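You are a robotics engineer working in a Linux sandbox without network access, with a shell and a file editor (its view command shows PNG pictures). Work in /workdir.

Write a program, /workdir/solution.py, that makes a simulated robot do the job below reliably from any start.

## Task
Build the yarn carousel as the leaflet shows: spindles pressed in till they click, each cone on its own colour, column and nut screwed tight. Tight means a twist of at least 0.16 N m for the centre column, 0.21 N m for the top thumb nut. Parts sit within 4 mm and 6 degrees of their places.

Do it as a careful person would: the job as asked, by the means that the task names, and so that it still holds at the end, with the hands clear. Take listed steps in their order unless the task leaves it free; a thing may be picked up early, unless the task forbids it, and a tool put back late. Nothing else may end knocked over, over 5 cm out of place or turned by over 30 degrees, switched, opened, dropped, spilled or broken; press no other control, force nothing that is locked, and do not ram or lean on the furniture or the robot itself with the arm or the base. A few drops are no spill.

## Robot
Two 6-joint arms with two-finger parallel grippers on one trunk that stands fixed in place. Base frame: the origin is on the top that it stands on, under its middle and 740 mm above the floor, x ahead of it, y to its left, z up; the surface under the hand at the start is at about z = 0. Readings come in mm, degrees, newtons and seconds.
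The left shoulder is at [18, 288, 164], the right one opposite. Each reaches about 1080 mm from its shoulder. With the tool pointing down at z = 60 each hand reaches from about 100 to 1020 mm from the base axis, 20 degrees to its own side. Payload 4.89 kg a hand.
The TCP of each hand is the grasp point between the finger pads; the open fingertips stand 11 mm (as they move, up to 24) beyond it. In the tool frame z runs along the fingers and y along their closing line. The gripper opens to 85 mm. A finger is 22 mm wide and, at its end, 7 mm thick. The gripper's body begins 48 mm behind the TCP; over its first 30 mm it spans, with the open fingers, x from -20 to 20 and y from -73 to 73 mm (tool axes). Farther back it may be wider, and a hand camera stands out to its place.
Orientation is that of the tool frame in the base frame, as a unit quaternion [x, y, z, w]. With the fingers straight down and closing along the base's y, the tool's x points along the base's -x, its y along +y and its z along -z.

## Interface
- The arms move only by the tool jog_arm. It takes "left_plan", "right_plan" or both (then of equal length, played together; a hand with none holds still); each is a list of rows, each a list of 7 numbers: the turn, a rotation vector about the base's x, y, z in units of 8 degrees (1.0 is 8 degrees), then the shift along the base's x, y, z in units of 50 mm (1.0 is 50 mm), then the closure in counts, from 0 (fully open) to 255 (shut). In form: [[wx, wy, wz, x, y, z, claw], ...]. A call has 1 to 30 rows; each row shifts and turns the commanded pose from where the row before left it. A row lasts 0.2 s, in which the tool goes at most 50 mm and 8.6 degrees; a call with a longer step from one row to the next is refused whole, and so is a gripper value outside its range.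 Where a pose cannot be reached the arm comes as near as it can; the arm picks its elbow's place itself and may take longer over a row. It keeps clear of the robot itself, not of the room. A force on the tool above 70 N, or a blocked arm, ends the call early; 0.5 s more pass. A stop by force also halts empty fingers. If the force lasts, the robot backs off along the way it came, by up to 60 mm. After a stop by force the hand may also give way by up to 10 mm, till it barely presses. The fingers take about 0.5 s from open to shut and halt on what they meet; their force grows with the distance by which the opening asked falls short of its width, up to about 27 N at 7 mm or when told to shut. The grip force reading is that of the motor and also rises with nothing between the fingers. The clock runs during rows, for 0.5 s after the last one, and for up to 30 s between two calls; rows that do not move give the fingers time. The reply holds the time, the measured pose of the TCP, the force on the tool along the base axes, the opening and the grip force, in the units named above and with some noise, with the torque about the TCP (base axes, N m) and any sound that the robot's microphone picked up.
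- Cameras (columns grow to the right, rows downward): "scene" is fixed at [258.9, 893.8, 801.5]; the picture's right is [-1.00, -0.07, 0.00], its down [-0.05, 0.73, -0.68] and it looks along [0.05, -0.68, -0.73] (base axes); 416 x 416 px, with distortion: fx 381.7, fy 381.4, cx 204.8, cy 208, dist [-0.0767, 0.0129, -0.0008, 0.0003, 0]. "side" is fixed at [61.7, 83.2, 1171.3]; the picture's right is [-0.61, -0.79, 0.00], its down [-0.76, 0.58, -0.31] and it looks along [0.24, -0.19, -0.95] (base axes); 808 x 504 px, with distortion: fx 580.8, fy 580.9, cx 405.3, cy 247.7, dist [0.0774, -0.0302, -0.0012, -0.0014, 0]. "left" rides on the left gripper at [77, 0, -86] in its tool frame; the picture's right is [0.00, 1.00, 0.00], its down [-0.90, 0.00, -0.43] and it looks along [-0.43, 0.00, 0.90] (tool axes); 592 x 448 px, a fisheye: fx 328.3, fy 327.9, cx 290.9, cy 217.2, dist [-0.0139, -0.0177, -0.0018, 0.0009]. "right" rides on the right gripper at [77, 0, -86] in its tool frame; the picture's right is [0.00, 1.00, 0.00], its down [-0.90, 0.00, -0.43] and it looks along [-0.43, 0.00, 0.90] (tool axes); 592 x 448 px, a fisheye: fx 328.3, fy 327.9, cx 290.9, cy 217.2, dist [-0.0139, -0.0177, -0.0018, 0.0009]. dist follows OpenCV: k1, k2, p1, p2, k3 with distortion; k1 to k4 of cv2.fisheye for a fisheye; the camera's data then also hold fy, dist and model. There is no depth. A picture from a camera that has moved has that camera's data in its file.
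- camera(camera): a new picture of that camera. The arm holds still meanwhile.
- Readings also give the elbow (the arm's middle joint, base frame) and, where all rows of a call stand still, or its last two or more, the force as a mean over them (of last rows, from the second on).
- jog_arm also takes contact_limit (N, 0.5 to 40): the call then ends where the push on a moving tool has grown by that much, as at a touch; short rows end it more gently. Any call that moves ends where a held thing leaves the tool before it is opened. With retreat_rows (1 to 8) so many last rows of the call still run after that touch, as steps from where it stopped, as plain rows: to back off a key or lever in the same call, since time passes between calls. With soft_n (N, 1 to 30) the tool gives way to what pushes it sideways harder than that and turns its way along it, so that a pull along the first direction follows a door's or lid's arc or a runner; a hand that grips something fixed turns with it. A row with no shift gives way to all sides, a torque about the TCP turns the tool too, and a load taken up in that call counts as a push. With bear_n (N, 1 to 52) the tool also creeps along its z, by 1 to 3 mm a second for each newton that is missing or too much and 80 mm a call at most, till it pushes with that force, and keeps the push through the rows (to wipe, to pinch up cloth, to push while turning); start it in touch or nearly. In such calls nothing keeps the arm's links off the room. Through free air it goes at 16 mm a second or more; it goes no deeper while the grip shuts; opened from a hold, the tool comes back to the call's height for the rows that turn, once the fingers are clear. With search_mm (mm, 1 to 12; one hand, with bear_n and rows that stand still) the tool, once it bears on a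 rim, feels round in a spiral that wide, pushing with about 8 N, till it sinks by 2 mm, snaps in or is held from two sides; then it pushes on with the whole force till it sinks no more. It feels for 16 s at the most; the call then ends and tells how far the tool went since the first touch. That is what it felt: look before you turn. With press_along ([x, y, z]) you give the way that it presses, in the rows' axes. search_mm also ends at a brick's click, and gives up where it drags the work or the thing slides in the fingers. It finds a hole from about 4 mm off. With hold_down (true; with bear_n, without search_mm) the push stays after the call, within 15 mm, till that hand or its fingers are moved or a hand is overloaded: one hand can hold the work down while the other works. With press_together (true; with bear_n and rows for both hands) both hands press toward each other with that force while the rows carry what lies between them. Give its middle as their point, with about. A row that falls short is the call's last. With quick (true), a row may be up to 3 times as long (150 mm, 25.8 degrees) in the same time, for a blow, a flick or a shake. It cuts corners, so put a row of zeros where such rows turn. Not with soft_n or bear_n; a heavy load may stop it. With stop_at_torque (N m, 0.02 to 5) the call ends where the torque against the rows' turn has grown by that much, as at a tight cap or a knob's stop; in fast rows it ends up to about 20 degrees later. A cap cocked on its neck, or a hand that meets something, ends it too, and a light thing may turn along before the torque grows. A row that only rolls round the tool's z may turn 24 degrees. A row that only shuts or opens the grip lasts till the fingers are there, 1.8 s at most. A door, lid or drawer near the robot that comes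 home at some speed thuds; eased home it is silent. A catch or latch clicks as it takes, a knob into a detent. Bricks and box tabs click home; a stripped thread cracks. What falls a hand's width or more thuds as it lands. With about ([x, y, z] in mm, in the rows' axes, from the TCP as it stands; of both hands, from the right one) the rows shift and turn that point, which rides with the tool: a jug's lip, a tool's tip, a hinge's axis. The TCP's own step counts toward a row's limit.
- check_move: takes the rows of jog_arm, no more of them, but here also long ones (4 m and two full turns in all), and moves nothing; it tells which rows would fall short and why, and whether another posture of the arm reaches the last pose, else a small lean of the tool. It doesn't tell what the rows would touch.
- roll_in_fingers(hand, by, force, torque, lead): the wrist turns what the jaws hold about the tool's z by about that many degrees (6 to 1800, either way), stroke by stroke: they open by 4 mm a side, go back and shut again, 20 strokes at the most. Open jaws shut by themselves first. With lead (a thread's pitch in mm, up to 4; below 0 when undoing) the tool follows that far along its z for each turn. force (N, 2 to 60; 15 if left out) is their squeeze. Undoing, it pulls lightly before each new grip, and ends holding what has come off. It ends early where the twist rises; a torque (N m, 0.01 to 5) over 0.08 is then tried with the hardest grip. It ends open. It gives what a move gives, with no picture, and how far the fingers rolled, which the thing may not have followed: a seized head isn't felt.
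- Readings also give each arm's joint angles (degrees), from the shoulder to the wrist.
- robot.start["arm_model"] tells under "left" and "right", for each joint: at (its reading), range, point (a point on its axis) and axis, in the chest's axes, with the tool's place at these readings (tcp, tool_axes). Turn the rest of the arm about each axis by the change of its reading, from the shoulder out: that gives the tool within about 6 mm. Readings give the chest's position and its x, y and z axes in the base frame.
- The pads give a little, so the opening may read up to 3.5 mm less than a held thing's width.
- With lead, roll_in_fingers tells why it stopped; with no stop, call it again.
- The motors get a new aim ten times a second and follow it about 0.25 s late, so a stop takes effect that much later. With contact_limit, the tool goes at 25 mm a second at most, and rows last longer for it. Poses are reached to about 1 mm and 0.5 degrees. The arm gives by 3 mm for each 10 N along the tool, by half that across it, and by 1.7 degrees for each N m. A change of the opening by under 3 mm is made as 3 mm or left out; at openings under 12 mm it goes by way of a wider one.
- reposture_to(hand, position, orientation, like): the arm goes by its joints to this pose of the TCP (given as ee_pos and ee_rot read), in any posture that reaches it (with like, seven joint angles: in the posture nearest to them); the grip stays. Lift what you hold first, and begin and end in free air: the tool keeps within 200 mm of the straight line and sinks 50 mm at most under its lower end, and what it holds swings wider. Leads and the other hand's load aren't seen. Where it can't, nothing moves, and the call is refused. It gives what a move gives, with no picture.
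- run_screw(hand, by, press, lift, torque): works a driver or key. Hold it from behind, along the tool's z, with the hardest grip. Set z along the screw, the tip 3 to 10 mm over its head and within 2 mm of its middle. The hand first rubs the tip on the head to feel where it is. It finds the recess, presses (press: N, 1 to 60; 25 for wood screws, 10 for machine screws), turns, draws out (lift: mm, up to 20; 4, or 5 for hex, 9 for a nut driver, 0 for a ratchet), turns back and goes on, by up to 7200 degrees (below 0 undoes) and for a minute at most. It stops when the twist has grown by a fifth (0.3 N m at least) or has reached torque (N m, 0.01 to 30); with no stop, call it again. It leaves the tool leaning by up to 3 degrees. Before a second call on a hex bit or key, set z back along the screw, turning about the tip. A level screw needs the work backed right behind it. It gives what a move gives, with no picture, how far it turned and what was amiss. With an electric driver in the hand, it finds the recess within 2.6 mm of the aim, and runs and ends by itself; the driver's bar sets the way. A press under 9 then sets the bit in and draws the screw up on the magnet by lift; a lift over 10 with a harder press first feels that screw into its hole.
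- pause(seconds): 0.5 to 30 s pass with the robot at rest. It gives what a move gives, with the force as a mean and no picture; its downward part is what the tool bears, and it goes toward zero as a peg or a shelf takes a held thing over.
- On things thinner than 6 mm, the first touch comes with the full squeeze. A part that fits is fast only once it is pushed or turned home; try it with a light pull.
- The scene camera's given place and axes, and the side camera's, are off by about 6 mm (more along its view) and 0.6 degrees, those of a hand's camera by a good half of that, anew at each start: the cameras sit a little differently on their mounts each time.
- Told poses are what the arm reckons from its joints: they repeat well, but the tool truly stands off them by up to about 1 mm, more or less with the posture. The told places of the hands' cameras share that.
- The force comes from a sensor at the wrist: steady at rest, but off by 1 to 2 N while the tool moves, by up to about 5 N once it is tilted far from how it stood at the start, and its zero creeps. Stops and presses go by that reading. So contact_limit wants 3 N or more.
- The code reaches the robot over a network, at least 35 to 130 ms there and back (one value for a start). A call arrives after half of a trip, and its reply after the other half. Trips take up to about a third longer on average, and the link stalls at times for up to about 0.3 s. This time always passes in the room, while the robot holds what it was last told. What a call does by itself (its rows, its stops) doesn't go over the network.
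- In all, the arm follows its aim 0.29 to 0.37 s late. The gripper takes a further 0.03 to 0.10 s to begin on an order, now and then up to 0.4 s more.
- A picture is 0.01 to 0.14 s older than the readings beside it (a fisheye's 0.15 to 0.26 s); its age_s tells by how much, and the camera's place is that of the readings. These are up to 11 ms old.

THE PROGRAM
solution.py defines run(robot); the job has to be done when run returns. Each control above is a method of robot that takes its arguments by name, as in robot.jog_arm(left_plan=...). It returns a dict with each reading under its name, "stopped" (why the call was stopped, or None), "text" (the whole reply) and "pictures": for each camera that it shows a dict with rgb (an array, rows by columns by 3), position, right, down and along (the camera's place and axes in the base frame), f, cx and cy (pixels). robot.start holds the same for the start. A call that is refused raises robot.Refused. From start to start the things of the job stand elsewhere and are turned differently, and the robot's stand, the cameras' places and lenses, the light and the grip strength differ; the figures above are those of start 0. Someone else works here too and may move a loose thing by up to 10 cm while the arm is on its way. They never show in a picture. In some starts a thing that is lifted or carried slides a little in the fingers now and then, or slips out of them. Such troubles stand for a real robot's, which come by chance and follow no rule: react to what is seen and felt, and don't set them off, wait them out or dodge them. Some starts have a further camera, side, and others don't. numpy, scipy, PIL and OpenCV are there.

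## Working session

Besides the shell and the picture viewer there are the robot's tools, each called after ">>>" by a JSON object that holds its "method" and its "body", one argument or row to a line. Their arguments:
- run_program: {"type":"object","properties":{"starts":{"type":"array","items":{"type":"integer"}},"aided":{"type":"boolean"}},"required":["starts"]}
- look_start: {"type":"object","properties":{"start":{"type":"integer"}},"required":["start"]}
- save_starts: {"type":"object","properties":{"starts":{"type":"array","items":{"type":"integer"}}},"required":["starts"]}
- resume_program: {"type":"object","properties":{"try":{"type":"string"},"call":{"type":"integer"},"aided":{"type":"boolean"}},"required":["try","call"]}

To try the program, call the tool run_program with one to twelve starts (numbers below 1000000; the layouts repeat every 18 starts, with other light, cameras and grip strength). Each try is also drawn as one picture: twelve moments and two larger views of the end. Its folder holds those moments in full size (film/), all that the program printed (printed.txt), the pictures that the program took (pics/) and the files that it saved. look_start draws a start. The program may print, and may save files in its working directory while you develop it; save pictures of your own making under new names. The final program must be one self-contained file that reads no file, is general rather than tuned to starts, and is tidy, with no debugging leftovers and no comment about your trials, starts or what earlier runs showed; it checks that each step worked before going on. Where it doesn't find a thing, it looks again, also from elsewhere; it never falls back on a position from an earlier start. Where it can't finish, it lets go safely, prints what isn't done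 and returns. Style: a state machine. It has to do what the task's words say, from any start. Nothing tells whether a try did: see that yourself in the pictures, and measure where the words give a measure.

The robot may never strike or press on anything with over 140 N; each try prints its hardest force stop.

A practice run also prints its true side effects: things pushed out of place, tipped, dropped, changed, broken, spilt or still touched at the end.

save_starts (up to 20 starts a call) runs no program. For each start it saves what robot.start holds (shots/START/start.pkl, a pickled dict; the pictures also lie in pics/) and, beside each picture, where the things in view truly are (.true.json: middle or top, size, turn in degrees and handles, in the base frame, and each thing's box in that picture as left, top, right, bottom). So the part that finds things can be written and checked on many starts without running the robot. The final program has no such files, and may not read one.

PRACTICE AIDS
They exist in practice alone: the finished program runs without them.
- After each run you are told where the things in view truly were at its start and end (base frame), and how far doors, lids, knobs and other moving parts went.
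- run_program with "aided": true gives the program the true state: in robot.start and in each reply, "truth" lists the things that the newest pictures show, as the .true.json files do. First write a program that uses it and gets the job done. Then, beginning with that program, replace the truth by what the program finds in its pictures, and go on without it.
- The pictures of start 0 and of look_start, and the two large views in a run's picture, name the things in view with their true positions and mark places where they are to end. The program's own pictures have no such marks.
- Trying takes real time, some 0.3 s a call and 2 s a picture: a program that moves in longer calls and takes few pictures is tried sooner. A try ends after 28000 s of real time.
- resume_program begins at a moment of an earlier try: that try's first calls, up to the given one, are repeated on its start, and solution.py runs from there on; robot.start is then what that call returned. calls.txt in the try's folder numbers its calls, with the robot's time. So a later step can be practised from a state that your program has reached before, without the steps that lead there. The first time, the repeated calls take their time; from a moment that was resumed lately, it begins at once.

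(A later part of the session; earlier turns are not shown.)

```bash
cd /workdir && sed -n 400,800p src/p5.py; cat src/tail_dev.py src/s_drop.py
```

```text
            if (self.go(arm, pose_at(last + height * UP, arm.heading_to(last)))
                    and self.table.recheck_carousel(arm.look(), 130.0) and apart(last, self.table.foot.origin) < 10.0):
                return
        raise Setback('the foot is not seen')

    def aim(self):
        """Looks at the part from just above; it may have been moved meanwhile."""
        part, last = self.part, self.part.solid.origin
        picture = self.arm.look()
        if not any(self.table.recheck(part, picture, span) for span in ((12.0,) if part.shape is SPINDLE else (12.0, 120.0))):
            part.solid = None
            raise Setback('it is not where it was')
        if apart(last, part.solid.origin) > 8.0:
            return self.approach
        self.grip = grip_pose(part, *self.grip[3:])
        return self.take

    def take(self):
        arm, part = self.arm, self.part
        self.move(look_pose(part, self.grip))
        self.move(self.grip, step=5.0, rest=3, contact_limit=8.0)
        for _ in range(3 if part.solid.upright else 0):
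            if not self.table.recheck(part, arm.look(), 8.0):
                raise Setback('it is not between the fingers')
            miss = grip_pose(part, *self.grip[3:])[:3] - arm.place
            if np.linalg.norm(miss) < 1.6:
                break
            self.move(shifted(arm.pose, miss), step=3.0, rest=3, contact_limit=8.0)
        self.held = self.pinch(arm, part.solid)
        part.solid, part.taken_from, part.fastened = None, part.solid, False
        if self.on_its_peg() and handling(part.kind, self.held) is MOUNT:
            return self.finishing()
        self.move(shifted(arm.pose, 30.0 * UP), step=5.0, contact_limit=12.0)
        return self.carry

    def pinch(self, arm, solid):
        """Shuts a hand on the part; gives the part in its tool frame."""
        kind, held = self.part.kind, pinched(solid, arm.place, arm.axes)
        arm.set_opening(kind.width - 1.5 if kind.shape is PAD else 0.0, rest=6)
        if not kind.fits(arm.opening):
            raise Setback(f'the fingers shut at {arm.opening:.0f} mm')
        self.sounds.clear()
        return held

    def upper_grip(self, pose):
        """The other hand's grip on the held part, clear of the fingers that hold it at this pose; and the way to it."""
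        part = replace(self.part, solid=in_room(self.held, pose[:3], axes_of(pose)))
        grip = grip_pose(part, pose[3] + 180.0, 0.0)
        grip[2] += max(hold_height(self.held) + FINGER_HALF_WIDTH + 7.0 - part.kind.pinch, 0.0)
        return grip, shifted(look_pose(part, grip), 8.0 * UP)

    def offer(self):
        """Holds a long part that lay on its side upright between the arms."""
        giver, taker = self.arm, self.other(self.arm)
        self.take_over(giver)
        places = np.vstack([grid_points((280, 520), (-160, 160), 40.0, height) for height in (130.0, 180.0, 230.0, 290.0)])
        poses = np.array([putting_pose(self.held, place, giver.heading_to(place), righting_pitch(self.held)) for place in places])
        obstacles = self.obstacles(giver)
        gaps = giver.gaps(poses, self.load_balls(giver), obstacles)
        costs = (places[:, 2] + 0.5 * np.abs(np.hypot(*(places - giver.base)[:, :2].T) - 600.0)
                 + 2.0 * np.maximum(160.0 - np.hypot(*(places - self.table.foot.origin)[:, :2].T), 0.0))
        tries = 0
        for i in [i for i in np.argsort(costs) if gaps[i] > 25.0]:
            obstacles.other_arm = giver.balls(poses[i], self.load_balls(giver))
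            grip, over = self.upper_grip(poses[i])
            if taker.gaps(over[None], hand_balls(approach_opening(self.part)), obstacles)[0] > 14.0 and tries < 6:
                tries += 1
                if not taker.short_rows(np.vstack([taker.swing(taker.pose, over), grip])) and self.go(giver, poses[i]):
                    return self.receive
        return self.set_down

    def receive(self):
        """The other hand takes the offered part from above, and the first one lets go."""
        giver, taker, part = self.arm, self.other(self.arm), self.part
        self.check_hold()
        self.recheck_held(giver.look())
        grip, over = self.upper_grip(giver.pose)
        taker.asked_opening = approach_opening(part)
        if not self.go(taker, over):
            raise Setback('the other hand does not get to it')
        try:
            self.check_hold()
            solid, pictures = self.held_solid(), [taker.look()]
            if not taker.line(grip, step=5.0, rest=3, contact_limit=6.0):
                raise Setback('the other hand was stopped')
            seen = solid.copy()
            if fit_edges(seen, pictures + [taker.look()], np.diag([2.0, 2.0, 2.0, 0.01, 0.01, 0.0]), 6.0) > 0.5:
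                solid = seen
            self.arm, self.held = taker, self.pinch(taker, solid)
        except Setback:
            taker.set_opening(approach_opening(part))
            taker.line(over, step=15.0)
            raise
        giver.set_opening(approach_opening(part), rest=4)
        giver.line(backed_off(giver.pose, 45.0), step=15.0)
        self.move(shifted(taker.pose, 50.0 * UP), step=15.0)
        return self.carry

    # ----- putting it in its place -----

    def free_spots(self, radius):
        """Bare places on the mat, where a part can be set down and taken again from straight above."""
        arm = self.arm
        taker = self.other(arm) if arm is self.blocked else arm
        places = grid_points((100, 520), (-680, 680), 20.0)
        rim = places[:, None] + (radius + 15.0) * toward(np.arange(8) * 45.0)
        bare = np.any([picture.is_of(('mat',), rim) for picture in self.table.pictures], 0).all(1)
        column = np.c_[places, np.full(len(places), radius)][:, None]
        room = np.minimum(gap_to_posts(column, self.table.posts()), self.table.easel.gap(column) - 30.0)
        room = np.minimum(room, np.hypot(*(places - self.table.foot.origin)[:, :2].T) - 110.0 - radius)
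        reach = np.hypot(*(places - taker.base)[:, :2].T)
        usable = bare & (room > 12.0) & (reach > 290.0) & (reach < 700.0)
        places, room = places[usable], room[usable]
        if not len(places):
            return places
        balls, obstacles = hand_balls(approach_opening(self.part)), self.obstacles(taker)
        gaps = np.max([taker.gaps(np.array([pose_at(place + 30.0 * UP, yaw) for place in places]), balls, obstacles)
                       for yaw in (-60.0, 0.0, 60.0)], 0)
        costs = np.hypot(*(places - arm.place)[:, :2].T) + 6.0 * np.maximum(55.0 - room, 0.0)
        return places[[i for i in np.argsort(costs) if gaps[i] > 8.0]]

    def bring(self, place, hover, pitch):
        """Carries the held part over a place, turned so that it can come down on it; tells whether it did."""
        arm, part = self.arm, self.part
        self.take_over(arm)
        balls, obstacles = hand_balls(part.kind.width + 14.0), self.obstacles(arm)
        spokes = bearing(self.table.turntable.solid.axes[:, 0] if part.shape is GUIDE else toward(0.0))
        yaws = np.arange(0.0, 360.0, 10.0) + spokes - wrap(bearing(self.held_solid().axes[:, 0]) - arm.pose[3])
        lows = np.array([putting_pose(self.held, place, yaw, pitch) for yaw in yaws])
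        highs = lows + [0, 0, hover - place[2], 0, 0]
        gaps = np.minimum(arm.gaps(lows, balls, obstacles), arm.gaps(highs, balls, obstacles))
        rolls, roll_now = arm.posture(lows)[1], arm.posture(arm.pose[None])[1][0]
        lying = abs(wrap(pitch - righting_pitch(self.held))) > 45.0
        costs = (3.0 * np.maximum(15.0 - gaps, 0.0) + 0.03 * np.abs(rolls - roll_now)
                 + (0.3 if part.kind.twist else 0.04) * np.abs(np.abs(rolls) - 90.0 * lying)
                 + 20.0 * lying * (np.abs(np.abs(rolls) - 90.0) > 45.0)
                 + 50.0 * (part.shape is GUIDE) * (np.arange(len(yaws)) % 12 > 0)
                 + 15.0 * (self.setbacks > 0) * (np.abs(wrap(yaws - self.yaw)) < 35.0))
        for i in [i for i in np.argsort(costs) if gaps[i] >= 0.0][:8]:
            legs = arm.route_to(highs[i], self.load_balls(arm), obstacles, (lows[i],))
            if legs is not None:
                self.yaw = yaws[i]
                if not arm.follow(legs, step=32.0, rest=3):
                    raise Setback('the carry was cut short')
                return True
        return False

    def carry(self):
        self.check_hold()
        kind, plan = self.part.kind, handling(self.part.kind, self.held)
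        hover = max(kind.entry, self.table.foot.top * (kind.seat < 24)) + HOVER
        if plan is HAND_OVER:
            return self.offer
        if plan is MOUNT:
            if self.bring(self.table.seat_of(self.part), hover, righting_pitch(self.held)):
                return self.align
            self.blocked = self.arm
        if resting_pitch(self.held)[0] is None:
            raise Setback('there is no way to its place')
        return self.set_down

    def set_down(self):
        """Puts the held part on a bare place of the mat, to take it anew."""
        arm, part = self.arm, self.part
        pitch, stands = resting_pitch(self.held)
        for spot in self.free_spots(part.shape.radius if stands else 0.6 * max(part.shape.height, 50.0))[:60:4]:
            if self.bring(spot, 22.0, pitch or 0.0):
                self.recheck_held(arm.look())
                pitch, stands = resting_pitch(self.held)
                self.move(putting_pose(self.held, spot + 8.0 * UP, self.yaw, pitch or 0.0), step=5.0, contact_limit=6.0)
                arm.lower(18.0, 1.2, 4.0)
                part.solid = self.held_solid()
                if stands:
                    part.solid = Solid(part.shape, spot, spun(bearing(part.solid.axes[:, 0])))
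                self.let_go()
                if not stands:
                    part.solid, self.leads = None, [spot]
                return self.choose
        raise Setback('there is no bare place to set it down')

    def align(self):
        """Looks at the held part and at its place in one picture."""
        arm, table = self.arm, self.table
        self.check_hold()
        picture, last = arm.look(), table.seat_of(self.part)
        self.recheck_held(picture)
        if self.part is not table.turntable:
            if not any(table.recheck_carousel(picture, span, [self.held_solid()]) for span in (10.0, 120.0)):
                raise Setback('the carousel is not seen')
        tipped = abs(righting_pitch(self.held) - arm.pose[4]) > 10.0 or handling(self.part.kind, self.held) is not MOUNT
        if tipped or apart(last, table.seat_of(self.part)) > 12.0:
            return self.carry
        return self.probe if self.part.shape is SPINDLE else self.insert

    def try_entry(self, offset, height, depth):
        """Lowers the part gently from above its peg or socket; tells whether it went in by that depth."""
        kind = self.part.kind
        place = (self.table.seat_of(self.part) + offset) * [1, 1, 0] + (kind.entry + height) * UP
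        self.arm.settle(putting_pose(self.held, place, self.yaw, righting_pitch(self.held)), self.held.origin)
        self.check_hold()
        self.arm.lower(self.underside() - kind.entry + depth + 2.0, 1.2, 5.0)
        self.check_hold()
        return self.underside() < kind.entry - depth

    def insert(self):
        """Lowers the part onto its peg, and feels for the hole where it meets the rim."""
        arm, kind = self.arm, self.part.kind
        depth = 3.0 if kind.twist else 5.0
        if not self.try_entry(0.0, 6.0, depth):
            arm.line(arm.pose, rest=10, bear_n=6.0, search_mm=4.0 + min(self.setbacks, 3), press_along=[0, 0, -1])
            self.check_hold()
            if self.underside() > kind.entry - depth + 0.7:
                raise Setback('it did not go on')
        return self.finishing()

    def probe(self):
        """Feels for a spindle's socket by straight touches, which neither tip it nor turn the turntable."""
        for index, offset in enumerate(PROBES):
            if self.try_entry(offset, 2.0 if index else 6.0, 5.0):
                return self.press
            self.move(shifted(self.arm.pose, 3.0 * UP))
        raise Setback('it did not find its socket')

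    def slide_home(self):
        arm, kind = self.arm, self.part.kind
        arm.lower(self.underside() - kind.seat - 5.0, 4.0, 9.0)
        for push in (5.0, 10.0):
            if self.holding() and self.underside() > kind.seat + 2.5:
                arm.lower(self.underside() - kind.seat + 3.0, 1.2, push)
        if self.holding() and self.underside() > kind.seat + 4.0:
            raise Setback('it stuck on the way down')
        return self.release

    def press(self):
        """Pushes a spindle into its socket, as hard as the fingers can before they slide on it."""
        arm, part = self.arm, self.part
        arm.lower(self.underside() - part.kind.seat + (7.0 if abs(arm.pose[4]) < 20.0 else 1.0), 1.0, 20.0)
        arm.adopt_pose()
        part.solid = Solid(SPINDLE, self.held_solid().origin * [1, 1, 0] + part.kind.seat * UP)
        self.let_go()
        return self.press_on_top

    def press_on_top(self):
        """Presses a spindle right home with the shut fingertips."""
        part, seat = self.part, self.table.seat_of(self.part)
        top = part.solid.origin + (SPINDLE.height + fingertip(0.0)) * UP
        for arm in (self.arm, self.other(self.arm)):
            self.take_over(arm)
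            yaws = np.r_[arm.pose[3], arm.heading_to(top) + np.array([0.0, 60.0, -60.0, 120.0, -120.0])]
            gaps = arm.gaps(np.array([pose_at(top, yaw) for yaw in yaws]), hand_balls(0.0), self.obstacles(arm, part))
            if any(self.go(arm, pose_at(top + 21.0 * UP, yaw), rest=0) for yaw in yaws[gaps > 4.0]):
                break
        else:
            raise Setback('there is no way to press it')
        arm.set_opening(0.0, rest=5)
        arm.settle(pose_at(top + 6.0 * UP, arm.pose[3]), fingertip(0.0) * UP)
        harder = 2.0 * (self.visits['press_on_top'] - 1)
        pressed = arm.lower(20.0 + harder, 1.0, 28.0 + 2.0 * harder) or arm.push > 20.0
        felt = top[2] - 7.0 < arm.place[2] < top[2] + 2.5
        arm.line(shifted(arm.pose, 35.0 * UP), step=10.0)
        if not (pressed and felt and (part.fastened or self.sounds[-1:] == ['snap'])):
            part.solid, self.leads = None, [seat * [1, 1, 0]]
            raise Setback('it did not click home')
        part.solid, part.home, part.fastened = Solid(SPINDLE, seat), True, True
        return self.choose

    def screw(self):
        """Rolls the part down its thread, till it bears the twist without turning."""
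        arm, kind = self.arm, self.part.kind
        arm.lower(self.underside() - kind.seat, 1.0, 4.0)
        for _ in range(7):
            arm.reply = arm.call(self.robot.roll_in_fingers, hand=arm.side, by=1440, force=20, torque=kind.twist, lead=1.25)
            arm.adopt_pose()
            if 'torque asked' in str(arm.reply['stopped']) and arm.reply['fingers rolled'] < 10:
                return self.release
        arm.set_opening(0.0, rest=6)
        raise Setback('it does not come tight')

    def let_go(self):
        """Opens the fingers and takes the hand up and clear."""
        arm, self.held = self.arm, None
        arm.set_opening(max(arm.opening, min(self.part.kind.width + 14.0, FULL_OPENING)), rest=4)
        arm.adopt_pose()
        arm.line(shifted(arm.pose, max(self.part.solid.top + 45.0 - arm.place[2], 10.0) * UP), step=20.0, rest=3)

    def release(self):
        part = self.part
        part.solid = Solid(part.shape, self.table.seat_of(part), spun(bearing(self.held_solid().axes[:, 0])))
        part.home = part.fastened = True
        self.let_go()
        if part.shape is CONE and 'pop' in self.sounds:
            self.table.spindle_under(part).home = False
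        return self.verify

    def verify(self):
        """Checks in a picture that the part sits at its place; in doubt, from other sides too."""
        part, table = self.part, self.table
        place = part.solid.origin * [1, 1, 0]
        if table.is_seated(part, self.arm.look()) or sum(table.is_seated(part, view) for view in self.views_of(place)) > 1:
            return self.choose
        part.solid, part.home, self.leads = None, False, [place]
        raise Setback('it is not seen at its place')

    # ----- when a step fails, and the end -----

    def lift_clear(self):
        """Takes a held part off its peg or out of its socket; tells whether it came free."""
        rise = self.part.kind.entry + 8.0 - self.underside()
        near = apart(self.held_solid().origin, self.table.seat_of(self.part)) < 30.0
        goal = shifted(self.arm.pose, rise * UP)
        return not near or rise < 0.0 or any(
            self.arm.line(goal, step=3.0, contact_limit=np.clip(self.arm.push, 0.0, 20.0) + 10.0) for _ in range(2))

    def put_down_here(self):
        """Lowers what is between the fingers onto what is below it, and lets go."""
        arm = self.arm
        arm.lower(arm.place[2] - 20.0, 3.0, 4.0)
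        self.part.solid = self.held_solid()
        self.let_go()

    def recover(self):
        """Gets the hand clear, and picks the job up again from what it holds."""
        arm, part = self.arm, self.part
        arm.adopt_pose()
        if part is None:
            return self.rise
        if self.holding() and self.lift_clear() and self.holding():
            return self.set_down if self.setbacks % 4 == 0 and resting_pitch(self.held)[0] is not None else self.carry
        if self.holding() and part.kind.twist and self.on_its_peg():
            return self.screw
        lost = self.held is not None
        if lost and self.gripping():
            self.put_down_here()
        else:
            arm.set_opening(min(max(arm.opening + 8.0 * self.gripping(), part.kind.width + 10.0), FULL_OPENING))
            arm.line(backed_off(arm.pose, 50.0), step=15.0)
        if lost or part.solid is not None and not part.solid.plumb:
            self.leads = [(arm.place if part.solid is None else part.solid.middle) * [1, 1, 0]]
            self.held = part.solid = None
        return self.choose

    def give_up(self):
        """Lets go of what the hand holds: on a bare place, or else where it is."""
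        with suppress(*self.failures):
            if self.holding() and self.lift_clear():
                self.set_down()
        with suppress(*self.failures):
            if self.held is not None and self.gripping():
                self.put_down_here()
        return self.withdraw

    def withdraw(self):
        for arm in (self.arm, self.other(self.arm)):
            with suppress(*self.failures):
                self.park(arm)
        return self.report

    def report(self):
        missing = [part.name for part in self.table.parts if not part.home]
        print('Not done: ' + ', '.join(missing) if missing else 'The carousel is built.')
        return None


def run(robot):
    Job(robot).run()

import pickle as _pk, time as _time, traceback as _tb
np.set_printoptions(precision=1,suppress=True,linewidth=200)
CAP=[1000]; _LOG=[]; _J=[None]; _TR=[None]; _OUT=open('trace.txt','w')
def _p(*a): print(*a,file=_OUT,flush=True)
_print=print
def print(*a,**k):
    if 'file' in k: _print(*a,**k)
    else: _print(*a); _print('!!',*a,file=_OUT,flush=True)
_look=Arm.look
def _l(self):
    r=self.call(self.robot.camera,camera=self.side); d=r['pictures'][self.side]; j=_J[0]
    if r.get('heard'): _p('      0 camera heard:',r['heard'])
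    p=dict(d); p['rgb']=cv2.imencode('.png',d['rgb'])[1]
    import copy
    _LOG.append(dict(tag=j.state,part=j.part.name if j.part else None,side=self.side,pic=p,truth=r.get('truth'),place=self.place,axes=self.axes,opening=self.opening,mount=self.mount.copy(),tint=self.tint,
        held=None if j.held is None else (j.held.origin.copy(),j.held.axes.copy()),foot=None if j.table.foot is None else j.table.foot.origin.copy(),
        parts={q.name:(q.home,None if q.solid is None else (q.solid.origin.copy(),q.solid.axes.copy())) for q in j.table.parts}))
    if len(_LOG)%20==0: _pk.dump(_LOG,open('log.pkl','wb'))
    _TR[0]=r.get('truth'); _p('   pic',len(_LOG)-1)
    return Picture(d,self.mount,self.place,self.axes,self.opening,self.tint)
Arm.look=_l
class _R:
    def __init__(s,r): s.r=r; s.start=r.start; s.Refused=r.Refused; s.n=0; s.checks=0
    def __getattr__(s,k):
        f=getattr(s.r,k)
        def g(**a):
            s.n+=1; o=f(**a)
            if k=='check_move':
                s.checks+=1
                if 'short' in o['text']: _p('      check',[x[:130] for x in o['text'].split('\n') if 'short' in x])
            elif k!='camera':
                h='left' if ('left_plan' in a or a.get('hand')=='left') else 'right'
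                ex=[x[:150] for x in o['text'].split('\n') if not x.startswith(('t:','left_','right_','chest','stops so','left joints','right joints'))]
                opts={q:v for q,v in a.items() if 'plan' not in q and q!='hand'}
                if ex or opts: _p('     ',s.n,h,o['t'],o[h+'_ee_pos'],'F',o[h+'_wrist_force'],'op',o[h+'_opening'],list(opts.values()),' / '.join(ex).replace('the force on the tool changed by as much as was asked; the commanded pose now lies on the row\'s line, as far along as the tool got','CONTACT'))
            return o
        return g
class _Job(Job):
    def enter(s,state):
        if s.robot.n>CAP[0]: raise RuntimeError('dev cap')
        s.state=state.__name__; t=_time.process_time()
        _p(s.robot.n,s.state,s.part.name if s.part else '',s.arm.side,s.arm.pose)
        try: return state()
        finally:
            if s.held is not None and s.state in('take','align','insert','probe','receive','slide_home','press'): _p('      held',s.held.origin,round(np.degrees(np.arctan2(-s.held.axis[0],-s.held.axis[2])),1),'under',round(s.underside(),1),'op',s.arm.opening)
            if s.state=='search': _p('      found',None if s.part.solid is None else (s.part.solid.origin,s.part.solid.axis*100))
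            if s.state=='calibrate': _p([(a.mount[:3],np.degrees(a.mount[3:])*10) for a in s.arms])
            if _time.process_time()-t>3: _p('      cpu',round(_time.process_time()-t))
def run(robot):
    j=_J[0]=_Job(_R(robot))
    try: j.run()
    except Exception: print(_tb.format_exc()[-1500:])
    _pk.dump(_LOG,open('log.pkl','wb'))

PLAN={'thrust ring':.3,'turntable':.25,'spindle on red':1,'spindle on orange':.6,'red cone':1,'centre column':.4,'yarn guide':.3,'felt pad':.3,'thumb nut':.5}
_J0=_Job; _follow=Arm.follow
class _Job(_J0):
    def __init__(s,r):
        super().__init__(r); s.rng=np.random.default_rng(int(abs(np.sum(r.start['pictures']['left']['rgb'].astype(int))))%100000)
        s.todo=[p for p in s.table.parts if p.name in PLAN]; s.drop={n for n,p in PLAN.items() if s.rng.random()<p}; s.armed=False
    def choose(s):
        part=next((p for p in s.todo if not p.home),None)
        if part is not s.part: s.part,s.visits,s.blocked=part,Counter(),None
        if part is None: return s.withdraw
        if part.solid is None: return s.search if s.leads else s.survey
        return s.press_on_top if part.shape is SPINDLE and s.table.is_at_seat(part) else s.approach
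    def bring(s,place,hover,pitch):
        s.armed=s.part.name in s.drop and s.state=='carry'
        return super().bring(place,hover,pitch)
    def give_up(s):
        super().give_up(); print('GAVE UP',s.part.name)
        s.todo=[p for p in s.todo if p is not s.part and (p.socket is None or p.socket!=s.part.socket)]
        return s.choose if s.part.socket is not None or s.part.shape in(GUIDE,PAD) else s.withdraw
    def press(s):
        if s.part.name!='spindle on orange': return super().press()
        s.arm.lower(s.underside()-s.part.kind.seat+2,1.0,6.0); s.arm.adopt_pose()
        s.part.solid=Solid(SPINDLE,s.table.seat_of(s.part)); s.let_go(); return s.press_on_top
    def report(s): print('left:',[p.name for p in s.todo if not p.home])
def _f(self,legs,**k):
    j=_J[0]
    if j.armed and k.get('step')==32.0:
        j.armed=False; j.drop.discard(j.part.name); n=1 if j.rng.random()<.5 else j.rng.integers(2,13)
        _follow(self,[legs[0]]+([legs[1][:n]] if n>1 else []),step=32.0); _p('      DROP',j.part.name,n,self.place)
        self.asked_opening=min(self.opening+12,85); self.line(shifted(self.pose,j.rng.normal(0,5,3)*[1,1,0]),rest=5); self.asked_opening=0; self.line(self.pose,rest=6)
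        return False
    return _follow(self,legs,**k)
Arm.follow=_f
```

```bash
cd /workdir && cat src/p2.py src/p3.py
```

```text
# ---------------------------------------------------------------------------------------------
# The parts as solids of revolution, and their outlines
# ---------------------------------------------------------------------------------------------

COLOURS = ('red', 'orange', 'yellow', 'green', 'blue', 'purple')
SOCKET_CIRCLE = 62.0
SOCKETS = SOCKET_CIRCLE * toward(60.0 * np.arange(6))


@dataclass(frozen=True)
class Shape:
    """A part's form about its own axis.

    drums: (z0, r0, z1, r1) that make its outline, the main one first
    marks: circles (x, y, z, r) that show from above
    extra: drums that take room but have no plain outline
    band: how far inside and outside of the outline its colour is sampled
    smooth: whether the drums merge, so that only their common outline shows
    rests: the slopes of its axis at which it can come to rest after a fall
    leans: further slopes, for when it comes to lean on something
    """
    drums: tuple
    marks: tuple = ()
    extra: tuple = ()
    band: float = 4.0
    smooth: bool = False
    rests: tuple = (90, 0)
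    leans: tuple = (68,)

    @property
    def height(self):
        return max(drum[2] for drum in self.drums + self.extra)

    @property
    def waist(self):
        """The height of the main drum's middle."""
        return (self.drums[0][0] + self.drums[0][2]) / 2

    @property
    def radius(self):
        return max(drum[1] for drum in self.drums + self.extra)


FOOT = Shape(((0, 79.9, 9, 79.9),), extra=((9, 78, 12, 78), (12, 10, 54, 10), (54, 4, 68, 4)), band=8.0)
RACK = Shape(((0, 20, 260, 20),), band=7.0)
RING = Shape(((1, 27, 7, 27),), ((0, 0, 7.5, 10.3),))
TURNTABLE = Shape(((0, 87.7, 15.5, 87.7), (16, 20.7, 33, 20.7)),
                  ((0, 0, 33.5, 10.3),) + tuple((x, y, 16.3, 24.0) for x, y, _ in SOCKETS), band=8.0,
                  rests=(90,), leans=(78,))
SPINDLE = Shape(((12.5, 6, 82.7, 6), (82.7, 6, 87, 3.8), (1, 4, 12.5, 4)), extra=((0, 3, 1, 4),),
                band=2.5, smooth=True, leans=(20, 42, 66))
CONE = Shape(((5.5, 19.5, 57.5, 14.5), (58.5, 9.25, 64, 9.25)), ((0, 0, 64, 6.5),), ((0, 12, 5.5, 12),),
             rests=(90, -5.5), leans=(-30, 25, 65))
COLUMN = Shape(((0.7, 13.6, 84.4, 13.6), (85, 4, 127, 4)), leans=(-20, 20, 45))
GUIDE = Shape(((1, 20, 15, 20),), ((0, 0, 15.5, 4.7),), ((5, 55, 11, 55),), rests=(90, 81))
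PAD = Shape(((1, 24, 15, 24),), ((0, 0, 15.5, 4.5),))
NUT = Shape(((0, 15.9, 18.2, 15.9), (18.2, 15.9, 25, 9.3)), smooth=True, rests=(90, 0, -41, -90))


@dataclass
class Solid:
    """A shape somewhere: the middle of its underside, and its axes as columns, the last one upward."""
    shape: Shape
    origin: np.ndarray
    axes: np.ndarray = field(default_factory=lambda: np.eye(3))

    @property
    def axis(self):
        return self.axes[:, 2]

    def point(self, local):
        return self.origin + np.asarray(local, float) @ self.axes.T

    @property
    def middle(self):
        return self.origin + self.shape.waist * self.axis

    @property
    def upright(self):
        return self.axis[2] > 0.87

    @property
    def plumb(self):
        return self.axis[2] > 0.993

    @property
    def lowest(self):
        sine = np.hypot(*self.axis[:2])
        return min(self.origin[2] + z * self.axis[2] - radius * sine
                   for z0, r0, z1, r1 in self.shape.drums + self.shape.extra for z, radius in ((z0, r0), (z1, r1)))

    @property
    def top(self):
        return max(post[3] for post in self.posts())

    def copy(self):
        return Solid(self.shape, self.origin, self.axes)

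    def flipped(self):
        """The same solid, end for end about the middle of its main drum."""
        return Solid(self.shape, 2 * self.middle - self.origin, self.axes * [1, -1, -1])

    def posts(self):
        """Upright posts (x, y, radius, top) that enclose it."""
        posts, sine = [], np.hypot(*self.axis[:2])
        for z0, r0, z1, r1 in self.shape.drums + self.shape.extra:
            cuts = np.linspace(z0, z1, int((z1 - z0) * sine / 12) + 2)
            for a, b in zip(cuts, cuts[1:]):
                ends, radius = self.point([[0, 0, a], [0, 0, b]]), np.interp(a, [z0, z1], [r0, r1])
                posts.append((*ends.mean(0)[:2], np.hypot(radius, (b - a) * sine / 2), ends[:, 2].max() + radius * sine))
        return posts

    def balls(self):
        """Small balls (x, y, z, radius) just under its skin."""
        points = []
        for z0, r0, z1, r1 in self.shape.drums + self.shape.extra:
            for z in np.linspace(z0 + 3, z1 - 3, int((z1 - z0) / 22) + 2):
                radius = np.interp(z, [z0, z1], [r0, r1]) - 3
                points += list(z * UP + radius * toward(np.linspace(0, 360, int(radius / 3) + 2, endpoint=False)))
        return np.c_[self.point(points), np.full(len(points), 4.0)]

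    def hides(self, points, eye, skip=None, margin=-0.4):
        """Which of the points lie behind this solid, seen from the eye."""
        start, sight = (points - self.origin) @ self.axes, (eye - points) @ self.axes
        hidden = np.zeros(points.shape[:-1], bool)
        climb = np.where(np.abs(sight[..., 2]) < 1e-6, 1e-6, sight[..., 2])
        nearest = -(start[..., :2] * sight[..., :2]).sum(-1) / ((sight[..., :2] ** 2).sum(-1) + 1e-9)
        for index, (z0, r0, z1, r1) in enumerate(self.shape.drums):
            if index != skip:
                a, b = (z0 + 0.2 - start[..., 2]) / climb, (z1 - 0.2 - start[..., 2]) / climb
                enter, leave = np.maximum(np.minimum(a, b), 0.0), np.minimum(np.maximum(a, b), 1.0)
                at = start + np.clip(nearest, enter, np.maximum(enter, leave))[..., None] * sight
                radius = r0 + (r1 - r0) * (at[..., 2] - z0) / (z1 - z0)
                hidden |= (leave > enter) & (np.hypot(at[..., 0], at[..., 1]) < radius + margin)
        return hidden

    def edges(self, eye):
        """Points on the outline and on the marks that the eye sees, with the directions across them."""
        found = []
        for index, drum in enumerate(self.shape.drums):
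            points, across, seen = (v[0] for v in drum_outline(drum, self.origin[None], self.axis[None], eye, 2.5))
            probes = points + 0.6 * across + 20.0 * unit(points - eye) if self.shape.smooth else points
            seen = seen & ~self.hides(probes, eye, index)
            found.append((points[seen], across[seen]))
        if (eye - self.origin) @ self.axis > self.shape.height:
            for x, y, z, radius in self.shape.marks:
                angles = np.linspace(0, 360, int(14 + radius), endpoint=False)
                points = self.point([x, y, z] + radius * toward(angles))
                across = unit(np.cross(toward(angles + 90.0) @ self.axes.T, eye - points))
                seen = ~self.hides(points, eye)
                found.append((points[seen], across[seen]))
        return [np.vstack(column) for column in zip(*found)]


def drum_outline(drum, origins, axes, eye, spacing):
    """For many poses of one drum: points that may be on its outline, the way outward, and which are on it."""
    z0, r0, z1, r1 = drum
    origins, axes = origins[:, None], axes[:, None]
    height = ((eye - origins) * axes).sum(-1, keepdims=True)
    beside = eye - origins - height * axes + 1e-6
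    e1 = unit(beside)
    e2 = np.cross(axes, e1)
    grazing = (r0 + (r1 - r0) * (height - z0) / (z1 - z0)) / np.linalg.norm(beside, axis=-1, keepdims=True)
    count = int(np.clip(2 * np.pi * max(r0, r1) / spacing, 12, 90))
    angles = (np.arange(count)[:, None] + 0.5) * 2 * np.pi / count
    radial, tangent = np.cos(angles) * e1 + np.sin(angles) * e2, np.cos(angles) * e2 - np.sin(angles) * e1
    facing = np.cos(angles) > grazing
    points = [origins + z0 * axes + r0 * radial, origins + z1 * axes + r1 * radial]
    tangents = [tangent, tangent]
    on = [facing == (height > z0), facing != (height > z1)]
    steps = int(np.clip((z1 - z0) / (1.6 * spacing), 1, 20))
    along = (np.arange(steps)[:, None] + 0.5) / steps
    cosine = np.clip(grazing, -1, 1)
    for side in (-1, 1):
        outward = cosine * e1 + side * np.sqrt(1 - cosine ** 2) * e2
        low, high = origins + z0 * axes + r0 * outward, origins + z1 * axes + r1 * outward
        points.append(low + along * (high - low))
        tangents.append(np.repeat(high - low, steps, 1))
        on.append(np.repeat(np.abs(grazing) < 1, steps, 1))
    points = np.concatenate(points, 1)
    across = unit(np.cross(np.concatenate(tangents, 1), eye - points))
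    across *= np.sign((across * (points - origins - (z0 + z1) / 2 * axes)).sum(-1, keepdims=True))
    return points, across, np.concatenate(on, 1)[..., 0]


# ---------------------------------------------------------------------------------------------
# Pictures
# ---------------------------------------------------------------------------------------------

# Looks of surfaces against the mat: log(red / green), log(blue / green) and log(brightness).
SURFACES = {
    'mat': [(0, 0, 0.1), (0, 0.01, -0.25), (-0.01, 0.03, -0.6)],
    'white': [(0.07, 0.1, 0.45), (0.07, 0.11, 0.05)],
    'dark': [(0.05, 0.17, -0.6), (0.05, 0.15, -1.2)],
    'wood': [(0.27, -0.22, 0.0), (0.3, -0.2, -0.5), (0.3, -0.1, -1.0), (0.2, -0.12, -0.5), (0.42, -0.22, -0.9)],
    'pink': [(0.47, 0.23, -0.15), (0.33, 0.2, -0.55)],
    'red': [(1.5, -0.1, -1.1), (1.0, 0.05, -0.5), (0.75, 0.05, -0.2), (0.85, -0.1, -1.3)],
    'orange': [(0.66, -1.1, -0.7), (0.56, -0.55, -0.15), (0.58, -0.65, -0.9)],
    'yellow': [(0.24, -1.3, -0.6), (0.2, -0.75, 0.0), (0.2, -0.7, -0.7)],
    'green': [(-0.7, -0.65, -1.1), (-0.42, -0.37, -0.4), (-0.4, -0.35, -1.2)],
    'blue': [(-0.7, 0.7, -0.9), (-0.35, 0.6, -0.3), (-0.35, 0.45, -1.2)],
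    'purple': [(0.55, 0.92, -0.85), (0.4, 0.7, -0.25), (0.33, 0.6, -1.2)],
}
SURFACE_NAMES = list(SURFACES)
UNSEEN = len(SURFACES)
LOOK_WEIGHTS = np.float32([1.0, 0.7, 0.3])


def is_among(labels, surfaces):
    return np.array([name in surfaces for name in SURFACE_NAMES] + [False])[labels]


class Picture:
    """A picture of a hand's fisheye camera, placed with the correction known for its mount."""

    def __init__(self, data, mount, tcp, tool_axes, opening, tint=None):
        self.rgb = np.asarray(data['rgb'], np.float32)
        self.focus, self.centre = np.array([data['f'], data['fy']]), np.array([data['cx'], data['cy']])
        self.distortion = np.asarray(data['dist'], float)
        self.told_eye = np.asarray(data['position'], float)
        self.told_axes = Rotation.from_matrix(np.array([data['right'], data['down'], data['along']]).T).as_matrix()
        self.remount(mount)
        self.tcp, self.tool_axes = tcp, tool_axes
        self.clear = self.clear_of_hand(opening)
        luma = self.rgb @ np.float32([0.3, 0.55, 0.15])
        planes = np.dstack([luma, 1.3 * (self.rgb[..., 0] - luma), 1.1 * (self.rgb[..., 2] - luma)])
        self.smooth = cv2.GaussianBlur(planes, (0, 0), 0.7) * np.float32(120.0 / np.percentile(luma, 70))
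        self.sort_surfaces(tint)

    def clear_of_hand(self, opening):
        """The pixels that show the room, and neither the hand nor the frame's rim."""
        clear = np.zeros(self.rgb.shape[:2], np.uint8)
        cv2.circle(clear, tuple(int(c) for c in self.centre), 315, 1, -1)
        clear[:5] = clear[-6:] = clear[:, :5] = clear[:, -6:] = 0
        balls = hand_balls(opening)
        balls = balls[(np.abs(balls[:, 0]) < 30) & (balls[:, 2] > -100)]
        centres = self.tcp + balls[:, :3] @ self.tool_axes.T
        radii = self.focus[0] * (balls[:, 3] + 1.0) / np.linalg.norm(centres - self.eye, axis=1)
        for (u, v), radius in zip(self.project(centres), radii):
            cv2.circle(clear, (int(u), int(v)), int(radius + 1), 0, -1)
        return clear.astype(bool)

    def sort_surfaces(self, tint):
        """Measures each pixel's look against the mat's, and names the surface that it is most like."""
        soft = cv2.GaussianBlur(self.rgb, (0, 0), 0.9) + 4.0
        looks = np.log(np.dstack([soft[..., 0] / soft[..., 1], soft[..., 2] / soft[..., 1], soft.mean(-1)]))
        if tint is None:
            ground = grid_points((100, 500), (-400, 550), 12.0)
            tint = np.median(self.read(looks, ground[self.shows(ground)]), 0)[:2]
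        sample = looks[::4, ::4][self.clear[::4, ::4]]
        mat = np.r_[tint, np.percentile(sample[:, 2], 65)]
        for _ in range(2):
            alike = np.linalg.norm(sample[:, :2] - mat[:2], axis=1) < 0.05
            if alike.mean() > 0.03:
                mat = np.median(sample[alike], 0)
        self.tint, self.looks = mat[:2], (looks - mat).astype(np.float32)
        known = np.float32([look for name in SURFACE_NAMES for look in SURFACES[name]]) * LOOK_WEIGHTS
        names = np.uint8([i for i, name in enumerate(SURFACE_NAMES) for _ in SURFACES[name]])
        self.surfaces = names[((self.looks * LOOK_WEIGHTS) @ known.T - (known ** 2).sum(1) / 2).argmax(-1)]
        self.surfaces[~self.clear] = UNSEEN

    def read(self, image, points):
        pixels = np.rint(self.project(points)).astype(int)
        return image[np.clip(pixels[..., 1], 0, image.shape[0] - 1), np.clip(pixels[..., 0], 0, image.shape[1] - 1)]

    def is_of(self, surfaces, points):
        return is_among(self.read(self.surfaces, points), surfaces)

    def remount(self, mount):
        self.eye = self.told_eye + self.told_axes @ mount[:3]
        self.axes = self.told_axes @ Rotation.from_rotvec(mount[3:]).as_matrix()

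    def project(self, points):
        local = (points - self.eye) @ self.axes
        off = np.hypot(local[..., 0], local[..., 1]) + 1e-9
        angle = np.arctan2(off, local[..., 2])
        square, k = np.minimum(angle, 1.3) ** 2, self.distortion
        bent = angle * (1 + square * (k[0] + square * (k[1] + square * (k[2] + square * k[3]))))
        return local[..., :2] * (bent / off)[..., None] * self.focus + self.centre

    def shows(self, points, blockers=()):
        """Which of the points are in the frame, and hidden neither by the fingers nor by the blockers."""
        seen = self.read(self.clear, points)
        for solid in blockers:
            seen &= ~solid.hides(points, self.eye, margin=1.5)
        return seen

    def edge_offsets(self, pixels, normals, reach):
        """From each pixel along its normal: the way to the most likely edge, and that edge's strength."""
        offsets = np.arange(-reach - 1.0, reach + 1.01, 0.5)
        sideways = normals[:, ::-1] * [1, -1]
        profile = 0.0
        for side in (-1.0, 0.0, 1.0):
            at = ((pixels + side * sideways)[:, None] + offsets[:, None] * normals[:, None]).astype(np.float32)
            profile = profile + cv2.remap(self.smooth, at[..., 0], at[..., 1], cv2.INTER_CUBIC) / 3
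        slope, offsets = np.linalg.norm(profile[:, 2:] - profile[:, :-2], axis=-1), offsets[1:-1]
        before, here, after = slope[:, :-2], slope[:, 1:-1], slope[:, 2:]
        merit = np.sqrt(here) * ((here >= before) & (here > after)) * np.exp(-0.5 * (offsets[1:-1] / reach) ** 2)
        best = (np.arange(len(pixels)), merit.argmax(1))
        bend = np.minimum(before[best] - 2 * here[best] + after[best], -1e-6)
        return (offsets[1:-1][best[1]] + 0.25 * np.clip((before[best] - after[best]) / bend, -1, 1),
                here[best] * (merit[best] > 0))


SLIDING = np.diag([30.0, 30.0, 0.0, 0.0, 0.0, 0.5])
TUMBLING = np.diag([30.0, 30.0, 3.0, 0.2, 0.2, 0.5])
MOUNT_SPREAD = np.array([3.0, 3.0, 3.0, 0.007, 0.007, 0.007])


def fit_edges(solid, pictures, freedom=SLIDING, reach=4.0, blockers=(), mount=None):
    """Moves the solid till its edges lie on those in the pictures; gives the share of them that match.

    The columns of freedom are the shifts and turns it may make, each as long as is likely.
    Misses count in pixels, or from close by in steps of half a millimetre.
    A mount that is given is corrected in place, along with the solid.
    """
    basis = np.zeros((12, freedom.shape[1] + 6))
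    basis[:6, :-6] = freedom
    moved = np.zeros(basis.shape[1])
    if mount is not None:
        basis[6:, -6:] = np.diag(MOUNT_SPREAD)
        moved[-6:] = mount / MOUNT_SPREAD
    for reach in np.maximum(reach * 0.72 ** np.arange(8), 1.5):
        slopes, misses, strengths = [], [], []
        for picture in pictures:
            points, across = solid.edges(picture.eye)
            seen = picture.shows(points, blockers)
            if not seen.any():
                continue
            points, across = points[seen], across[seen]
            pixels = picture.project(points)
            normals = unit(picture.project(points + 0.1 * across) - pixels)
            grain = max(1.0, 0.55 * picture.focus[0] / np.linalg.norm(solid.middle - picture.eye))
            gain = np.stack([((picture.project(points + 0.1 * e) - pixels) * normals).sum(1) / (0.1 * grain)
                             for e in np.eye(3)], 1)
            slopes.append(np.c_[gain, np.cross(points - solid.origin, gain), -gain @ picture.axes,
                                -np.cross(points - picture.eye, gain) @ picture.axes] @ basis)
            miss, strength = picture.edge_offsets(pixels, normals, reach * grain)
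            misses.append(miss / grain)
            strengths.append(strength)
        if sum(map(len, misses)) < 12:
            return 0.0
        slopes, misses, strengths = np.vstack(slopes), np.concatenate(misses), np.concatenate(strengths)
        trust, step = np.clip((strengths - 2.0) / 8.0, 0.0, 1.0), np.zeros(len(moved))
        for scale in (1.0, 0.5, 0.3):
            weights = trust / (1 + ((misses - slopes @ step) / (scale * reach)) ** 2) ** 2
            step = np.linalg.solve(slopes.T @ (weights[:, None] * slopes) + np.eye(len(moved)),
                                   slopes.T @ (weights * misses) - moved)
        moved += step
        change = basis @ step
        solid.origin = solid.origin + change[:3]
        solid.axes = Rotation.from_rotvec(change[3:6]).as_matrix() @ solid.axes
        if mount is not None:
            mount += change[6:]
            for picture in pictures:
                picture.remount(mount)
    return float(((np.abs(misses) < 1.0) & (strengths > 4.0)).mean())


# ---------------------------------------------------------------------------------------------
# Finding things in pictures
# ---------------------------------------------------------------------------------------------

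def spun(angle):
    return Rotation.from_euler('z', angle, degrees=True).as_matrix()


def axes_along(axis):
    """Axes of a solid whose own axis is the given one."""
    hinge = unit(np.cross(UP, axis) + [1e-7, 0.0, 0.0])
    return Rotation.from_rotvec(np.arccos(np.clip(axis[2], -1, 1)) * hinge).as_matrix()


def outline_scores(shape, surfaces, middles, axes, pictures, ground=('mat',), blockers=()):
    """For each pose, from 0 to 1: how well a thing of these surfaces fills the shape's outline and ends there."""
    drum = shape.drums[0]
    origins = middles - shape.waist * axes
    scores, refuted = np.zeros((2, len(pictures) + 1, len(origins)))
    views = np.zeros(len(origins))
    for row, picture in enumerate(pictures):
        labels = picture.read(picture.surfaces, middles[:, None] + 0.7 * drum[1] * toward(np.arange(4) * 90.0))
        views += (labels != UNSEEN).sum(1) >= 2
        refuted[row] = is_among(labels, ('mat',)).sum(1) >= 3
        likely = np.flatnonzero(is_among(labels, surfaces).sum(1) >= 2)
        for chunk in np.array_split(likely, len(likely) // 2000 + 1) if len(likely) else ():
            points, across, on = drum_outline(drum, origins[chunk], axes[chunk], picture.eye, 2 * shape.band)
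            inner, outer = points - shape.band * across, points + shape.band * across
            seen = on & picture.shows(inner, blockers) & picture.shows(outer)
            count = np.maximum(seen.sum(1), 0.6 * on.sum(1))
            step = np.linalg.norm((picture.read(picture.looks, inner) - picture.read(picture.looks, outer))
                                  * [1.0, 0.7, 0.5], axis=-1)
            filled = (seen * picture.is_of(surfaces, inner) * np.clip(step / 0.1 - 0.7, 0, 1)).sum(1) / count
            grounded = (seen * picture.is_of(ground, outer)).sum(1) / count if ground else 1.0
            scores[row, chunk] = filled * np.minimum(grounded / 0.5, 1.0)
    best = np.sort(scores, 0)[::-1]
    merit = best[0] if len(pictures) == 1 else 0.6 * best[0] + 0.4 * np.where(views > 1, best[1], 0.6 * best[0])
    return merit * (1 - refuted.sum(0) / np.maximum(views, 1))


def likely_places(surfaces, pictures, places, radius):
    """Those of the places about which the pictures show these surfaces."""
    views = hits = 0
    for picture in pictures:
        labels = picture.read(picture.surfaces, places + [0.65 * radius, 0.0, 0.0])
        views += labels != UNSEEN
        hits += is_among(labels, surfaces)
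    return places[(hits > 0) & (hits >= 0.4 * views)]


def seek(shape, surfaces, pictures, places, axes=UP[None], least=0.45, **options):
    """The best poses, as (score, solid), for a shape whose main drum has its middle at one of the places."""
    if len(places) * len(axes) > 3000:
        places = likely_places(surfaces, pictures, places, shape.drums[0][1])
    middles, axes = np.repeat(places, len(axes), 0), np.tile(axes, (len(places), 1))
    scores = outline_scores(shape, surfaces, middles, axes, pictures, **options)
    return [(scores[i], Solid(shape, middles[i] - shape.waist * axes[i], axes_along(axes[i])))
            for i in peaks(scores, middles, least, max(shape.drums[0][1], 15.0))]


def waist_grid(shape, centre, span):
    """Places for the middle of the main drum, about a given one and level with it."""
    return grid_points((centre[0] - span, centre[0] + span), (centre[1] - span, centre[1] + span),
                       0.8 * shape.band, centre[2])


def peaks(scores, places, least, spacing):
    """Indices of the best scores that lie apart from each other, the best first."""
    scores, found = scores.copy(), []
    while len(scores) and scores.max() >= least and len(found) < 12:
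        found.append(int(scores.argmax()))
        scores[np.linalg.norm(places - places[found[-1]], axis=1) < spacing] = 0.0
    return found


def turntable_spin(origin, pictures, last=None):
    """The bearing of the red disc; where the pictures leave a choice, the one nearest to the last."""
    angles = np.arange(0.0, 360.0, 1.5)
    votes = np.zeros(len(angles)) if last is None else -np.abs(wrap(angles - last)) / 20.0
    for picture in pictures:
        for index, colour in enumerate(COLOURS):
            points = (origin + 16 * UP + SOCKET_CIRCLE * toward(angles + 60.0 * index)[:, None]
                      + 22.0 * toward(np.arange(0.0, 360.0, 15.0)))
            votes += picture.is_of((colour,), points).sum(1)
    return angles[ndimage.uniform_filter1d(votes, 5, mode='wrap').argmax()]


def spoke_spin(origin, pictures):
    """The bearing of one of the yarn guide's three spokes."""
    angles = np.arange(0.0, 120.0, 1.0)
    points = origin + 8 * UP + np.arange(27.0, 47.0)[:, None, None, None] * toward(angles + [[0.0], [120.0], [240.0]])
    votes = sum(picture.is_of(('yellow', 'orange', 'wood'), points).sum((0, 1)) for picture in pictures)
    return angles[ndimage.uniform_filter1d(votes.astype(float), 5, mode='wrap').argmax()]


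def find_spin(solid, pictures, last=None):
    """Turns a solid that is not the same all round to where the pictures show its marks."""
    if solid.shape is TURNTABLE:
        solid.axes = spun(turntable_spin(solid.origin, pictures, last))
    elif solid.shape is GUIDE and solid.axis[2] > 0.998:
        solid.axes = spun(spoke_spin(solid.origin, pictures))


def seek_fallen(shape, surfaces, pictures, grounds, slopes, **options):
    """The best poses, as (score, solid), for a shape that rests with its middle over one of the ground points."""
    z0, r0, z1, _ = shape.drums[0]
    step = np.degrees(1.6 * shape.band / max((z1 - z0) / 2, r0))
    found = []
    for slope in np.radians(slopes):
        count = int(360 * np.cos(slope) / step) + 1
        axes = np.cos(slope) * toward(np.arange(count) * 360.0 / count) + np.sin(slope) * UP
        resting = Solid(shape, np.zeros(3), axes_along(axes[0]))
        places = likely_places(surfaces, pictures, grounds + (resting.middle[2] - resting.lowest) * UP, r0)
        found += seek(shape, surfaces, pictures, places, axes, 0.3, **options)[:3]
    return found


def find_easel(pictures):
    """The leaflet, by its lower edge and its sides against the mat; None where it is not seen."""
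    def score(candidates, band):
        slope = np.radians(LEAFLET_SLOPE)
        rise = (np.cos(slope) * toward(candidates[:, 2]) + np.sin(slope) * UP)[:, None]
        across, front = toward(candidates[:, 2] + 90.0)[:, None], (candidates * [1, 1, 0])[:, None]
        along, up = np.linspace(-0.92, 0.92, 14)[:, None], np.linspace(0.06, 0.6, 7)[:, None] * LEAFLET_LENGTH
        edges = [(front + along * LEAFLET_HALF_WIDTH * across, rise)]
        edges += [(front + side * LEAFLET_HALF_WIDTH * across + up * rise, -side * across) for side in (-1, 1)]
        total = 0.0
        for picture, (edge, inward) in itertools.product(pictures, edges):
            against_mat = inward is rise or ((picture.eye - edge) * inward).sum(-1) > 0
            total += (picture.is_of(('white',), edge + band * inward) & against_mat
                      & picture.is_of(('mat',), edge - band * inward)).sum(1) / 28
        return total

    def around(centre, spans, steps):
        return centre + np.array(list(itertools.product(*[np.arange(-a, a + 0.1, b) for a, b in zip(spans, steps)])))

    best = np.array([520.0, 0.0, 0.0])
    for spans, steps, band in (((140, 330, 30), (20, 30, 6), 20.0), ((24, 32, 6), (6, 8, 2), 8.0),
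                               ((6, 8, 2), (2, 2, 0.5), 3.0)):
        candidates = around(best, spans, steps)
        scores = score(candidates, band)
        best = candidates[scores >= 0.97 * scores.max()].mean(0)
    return Easel(best * [1, 1, 0], best[2]) if scores.max() > 0.6 else None
```

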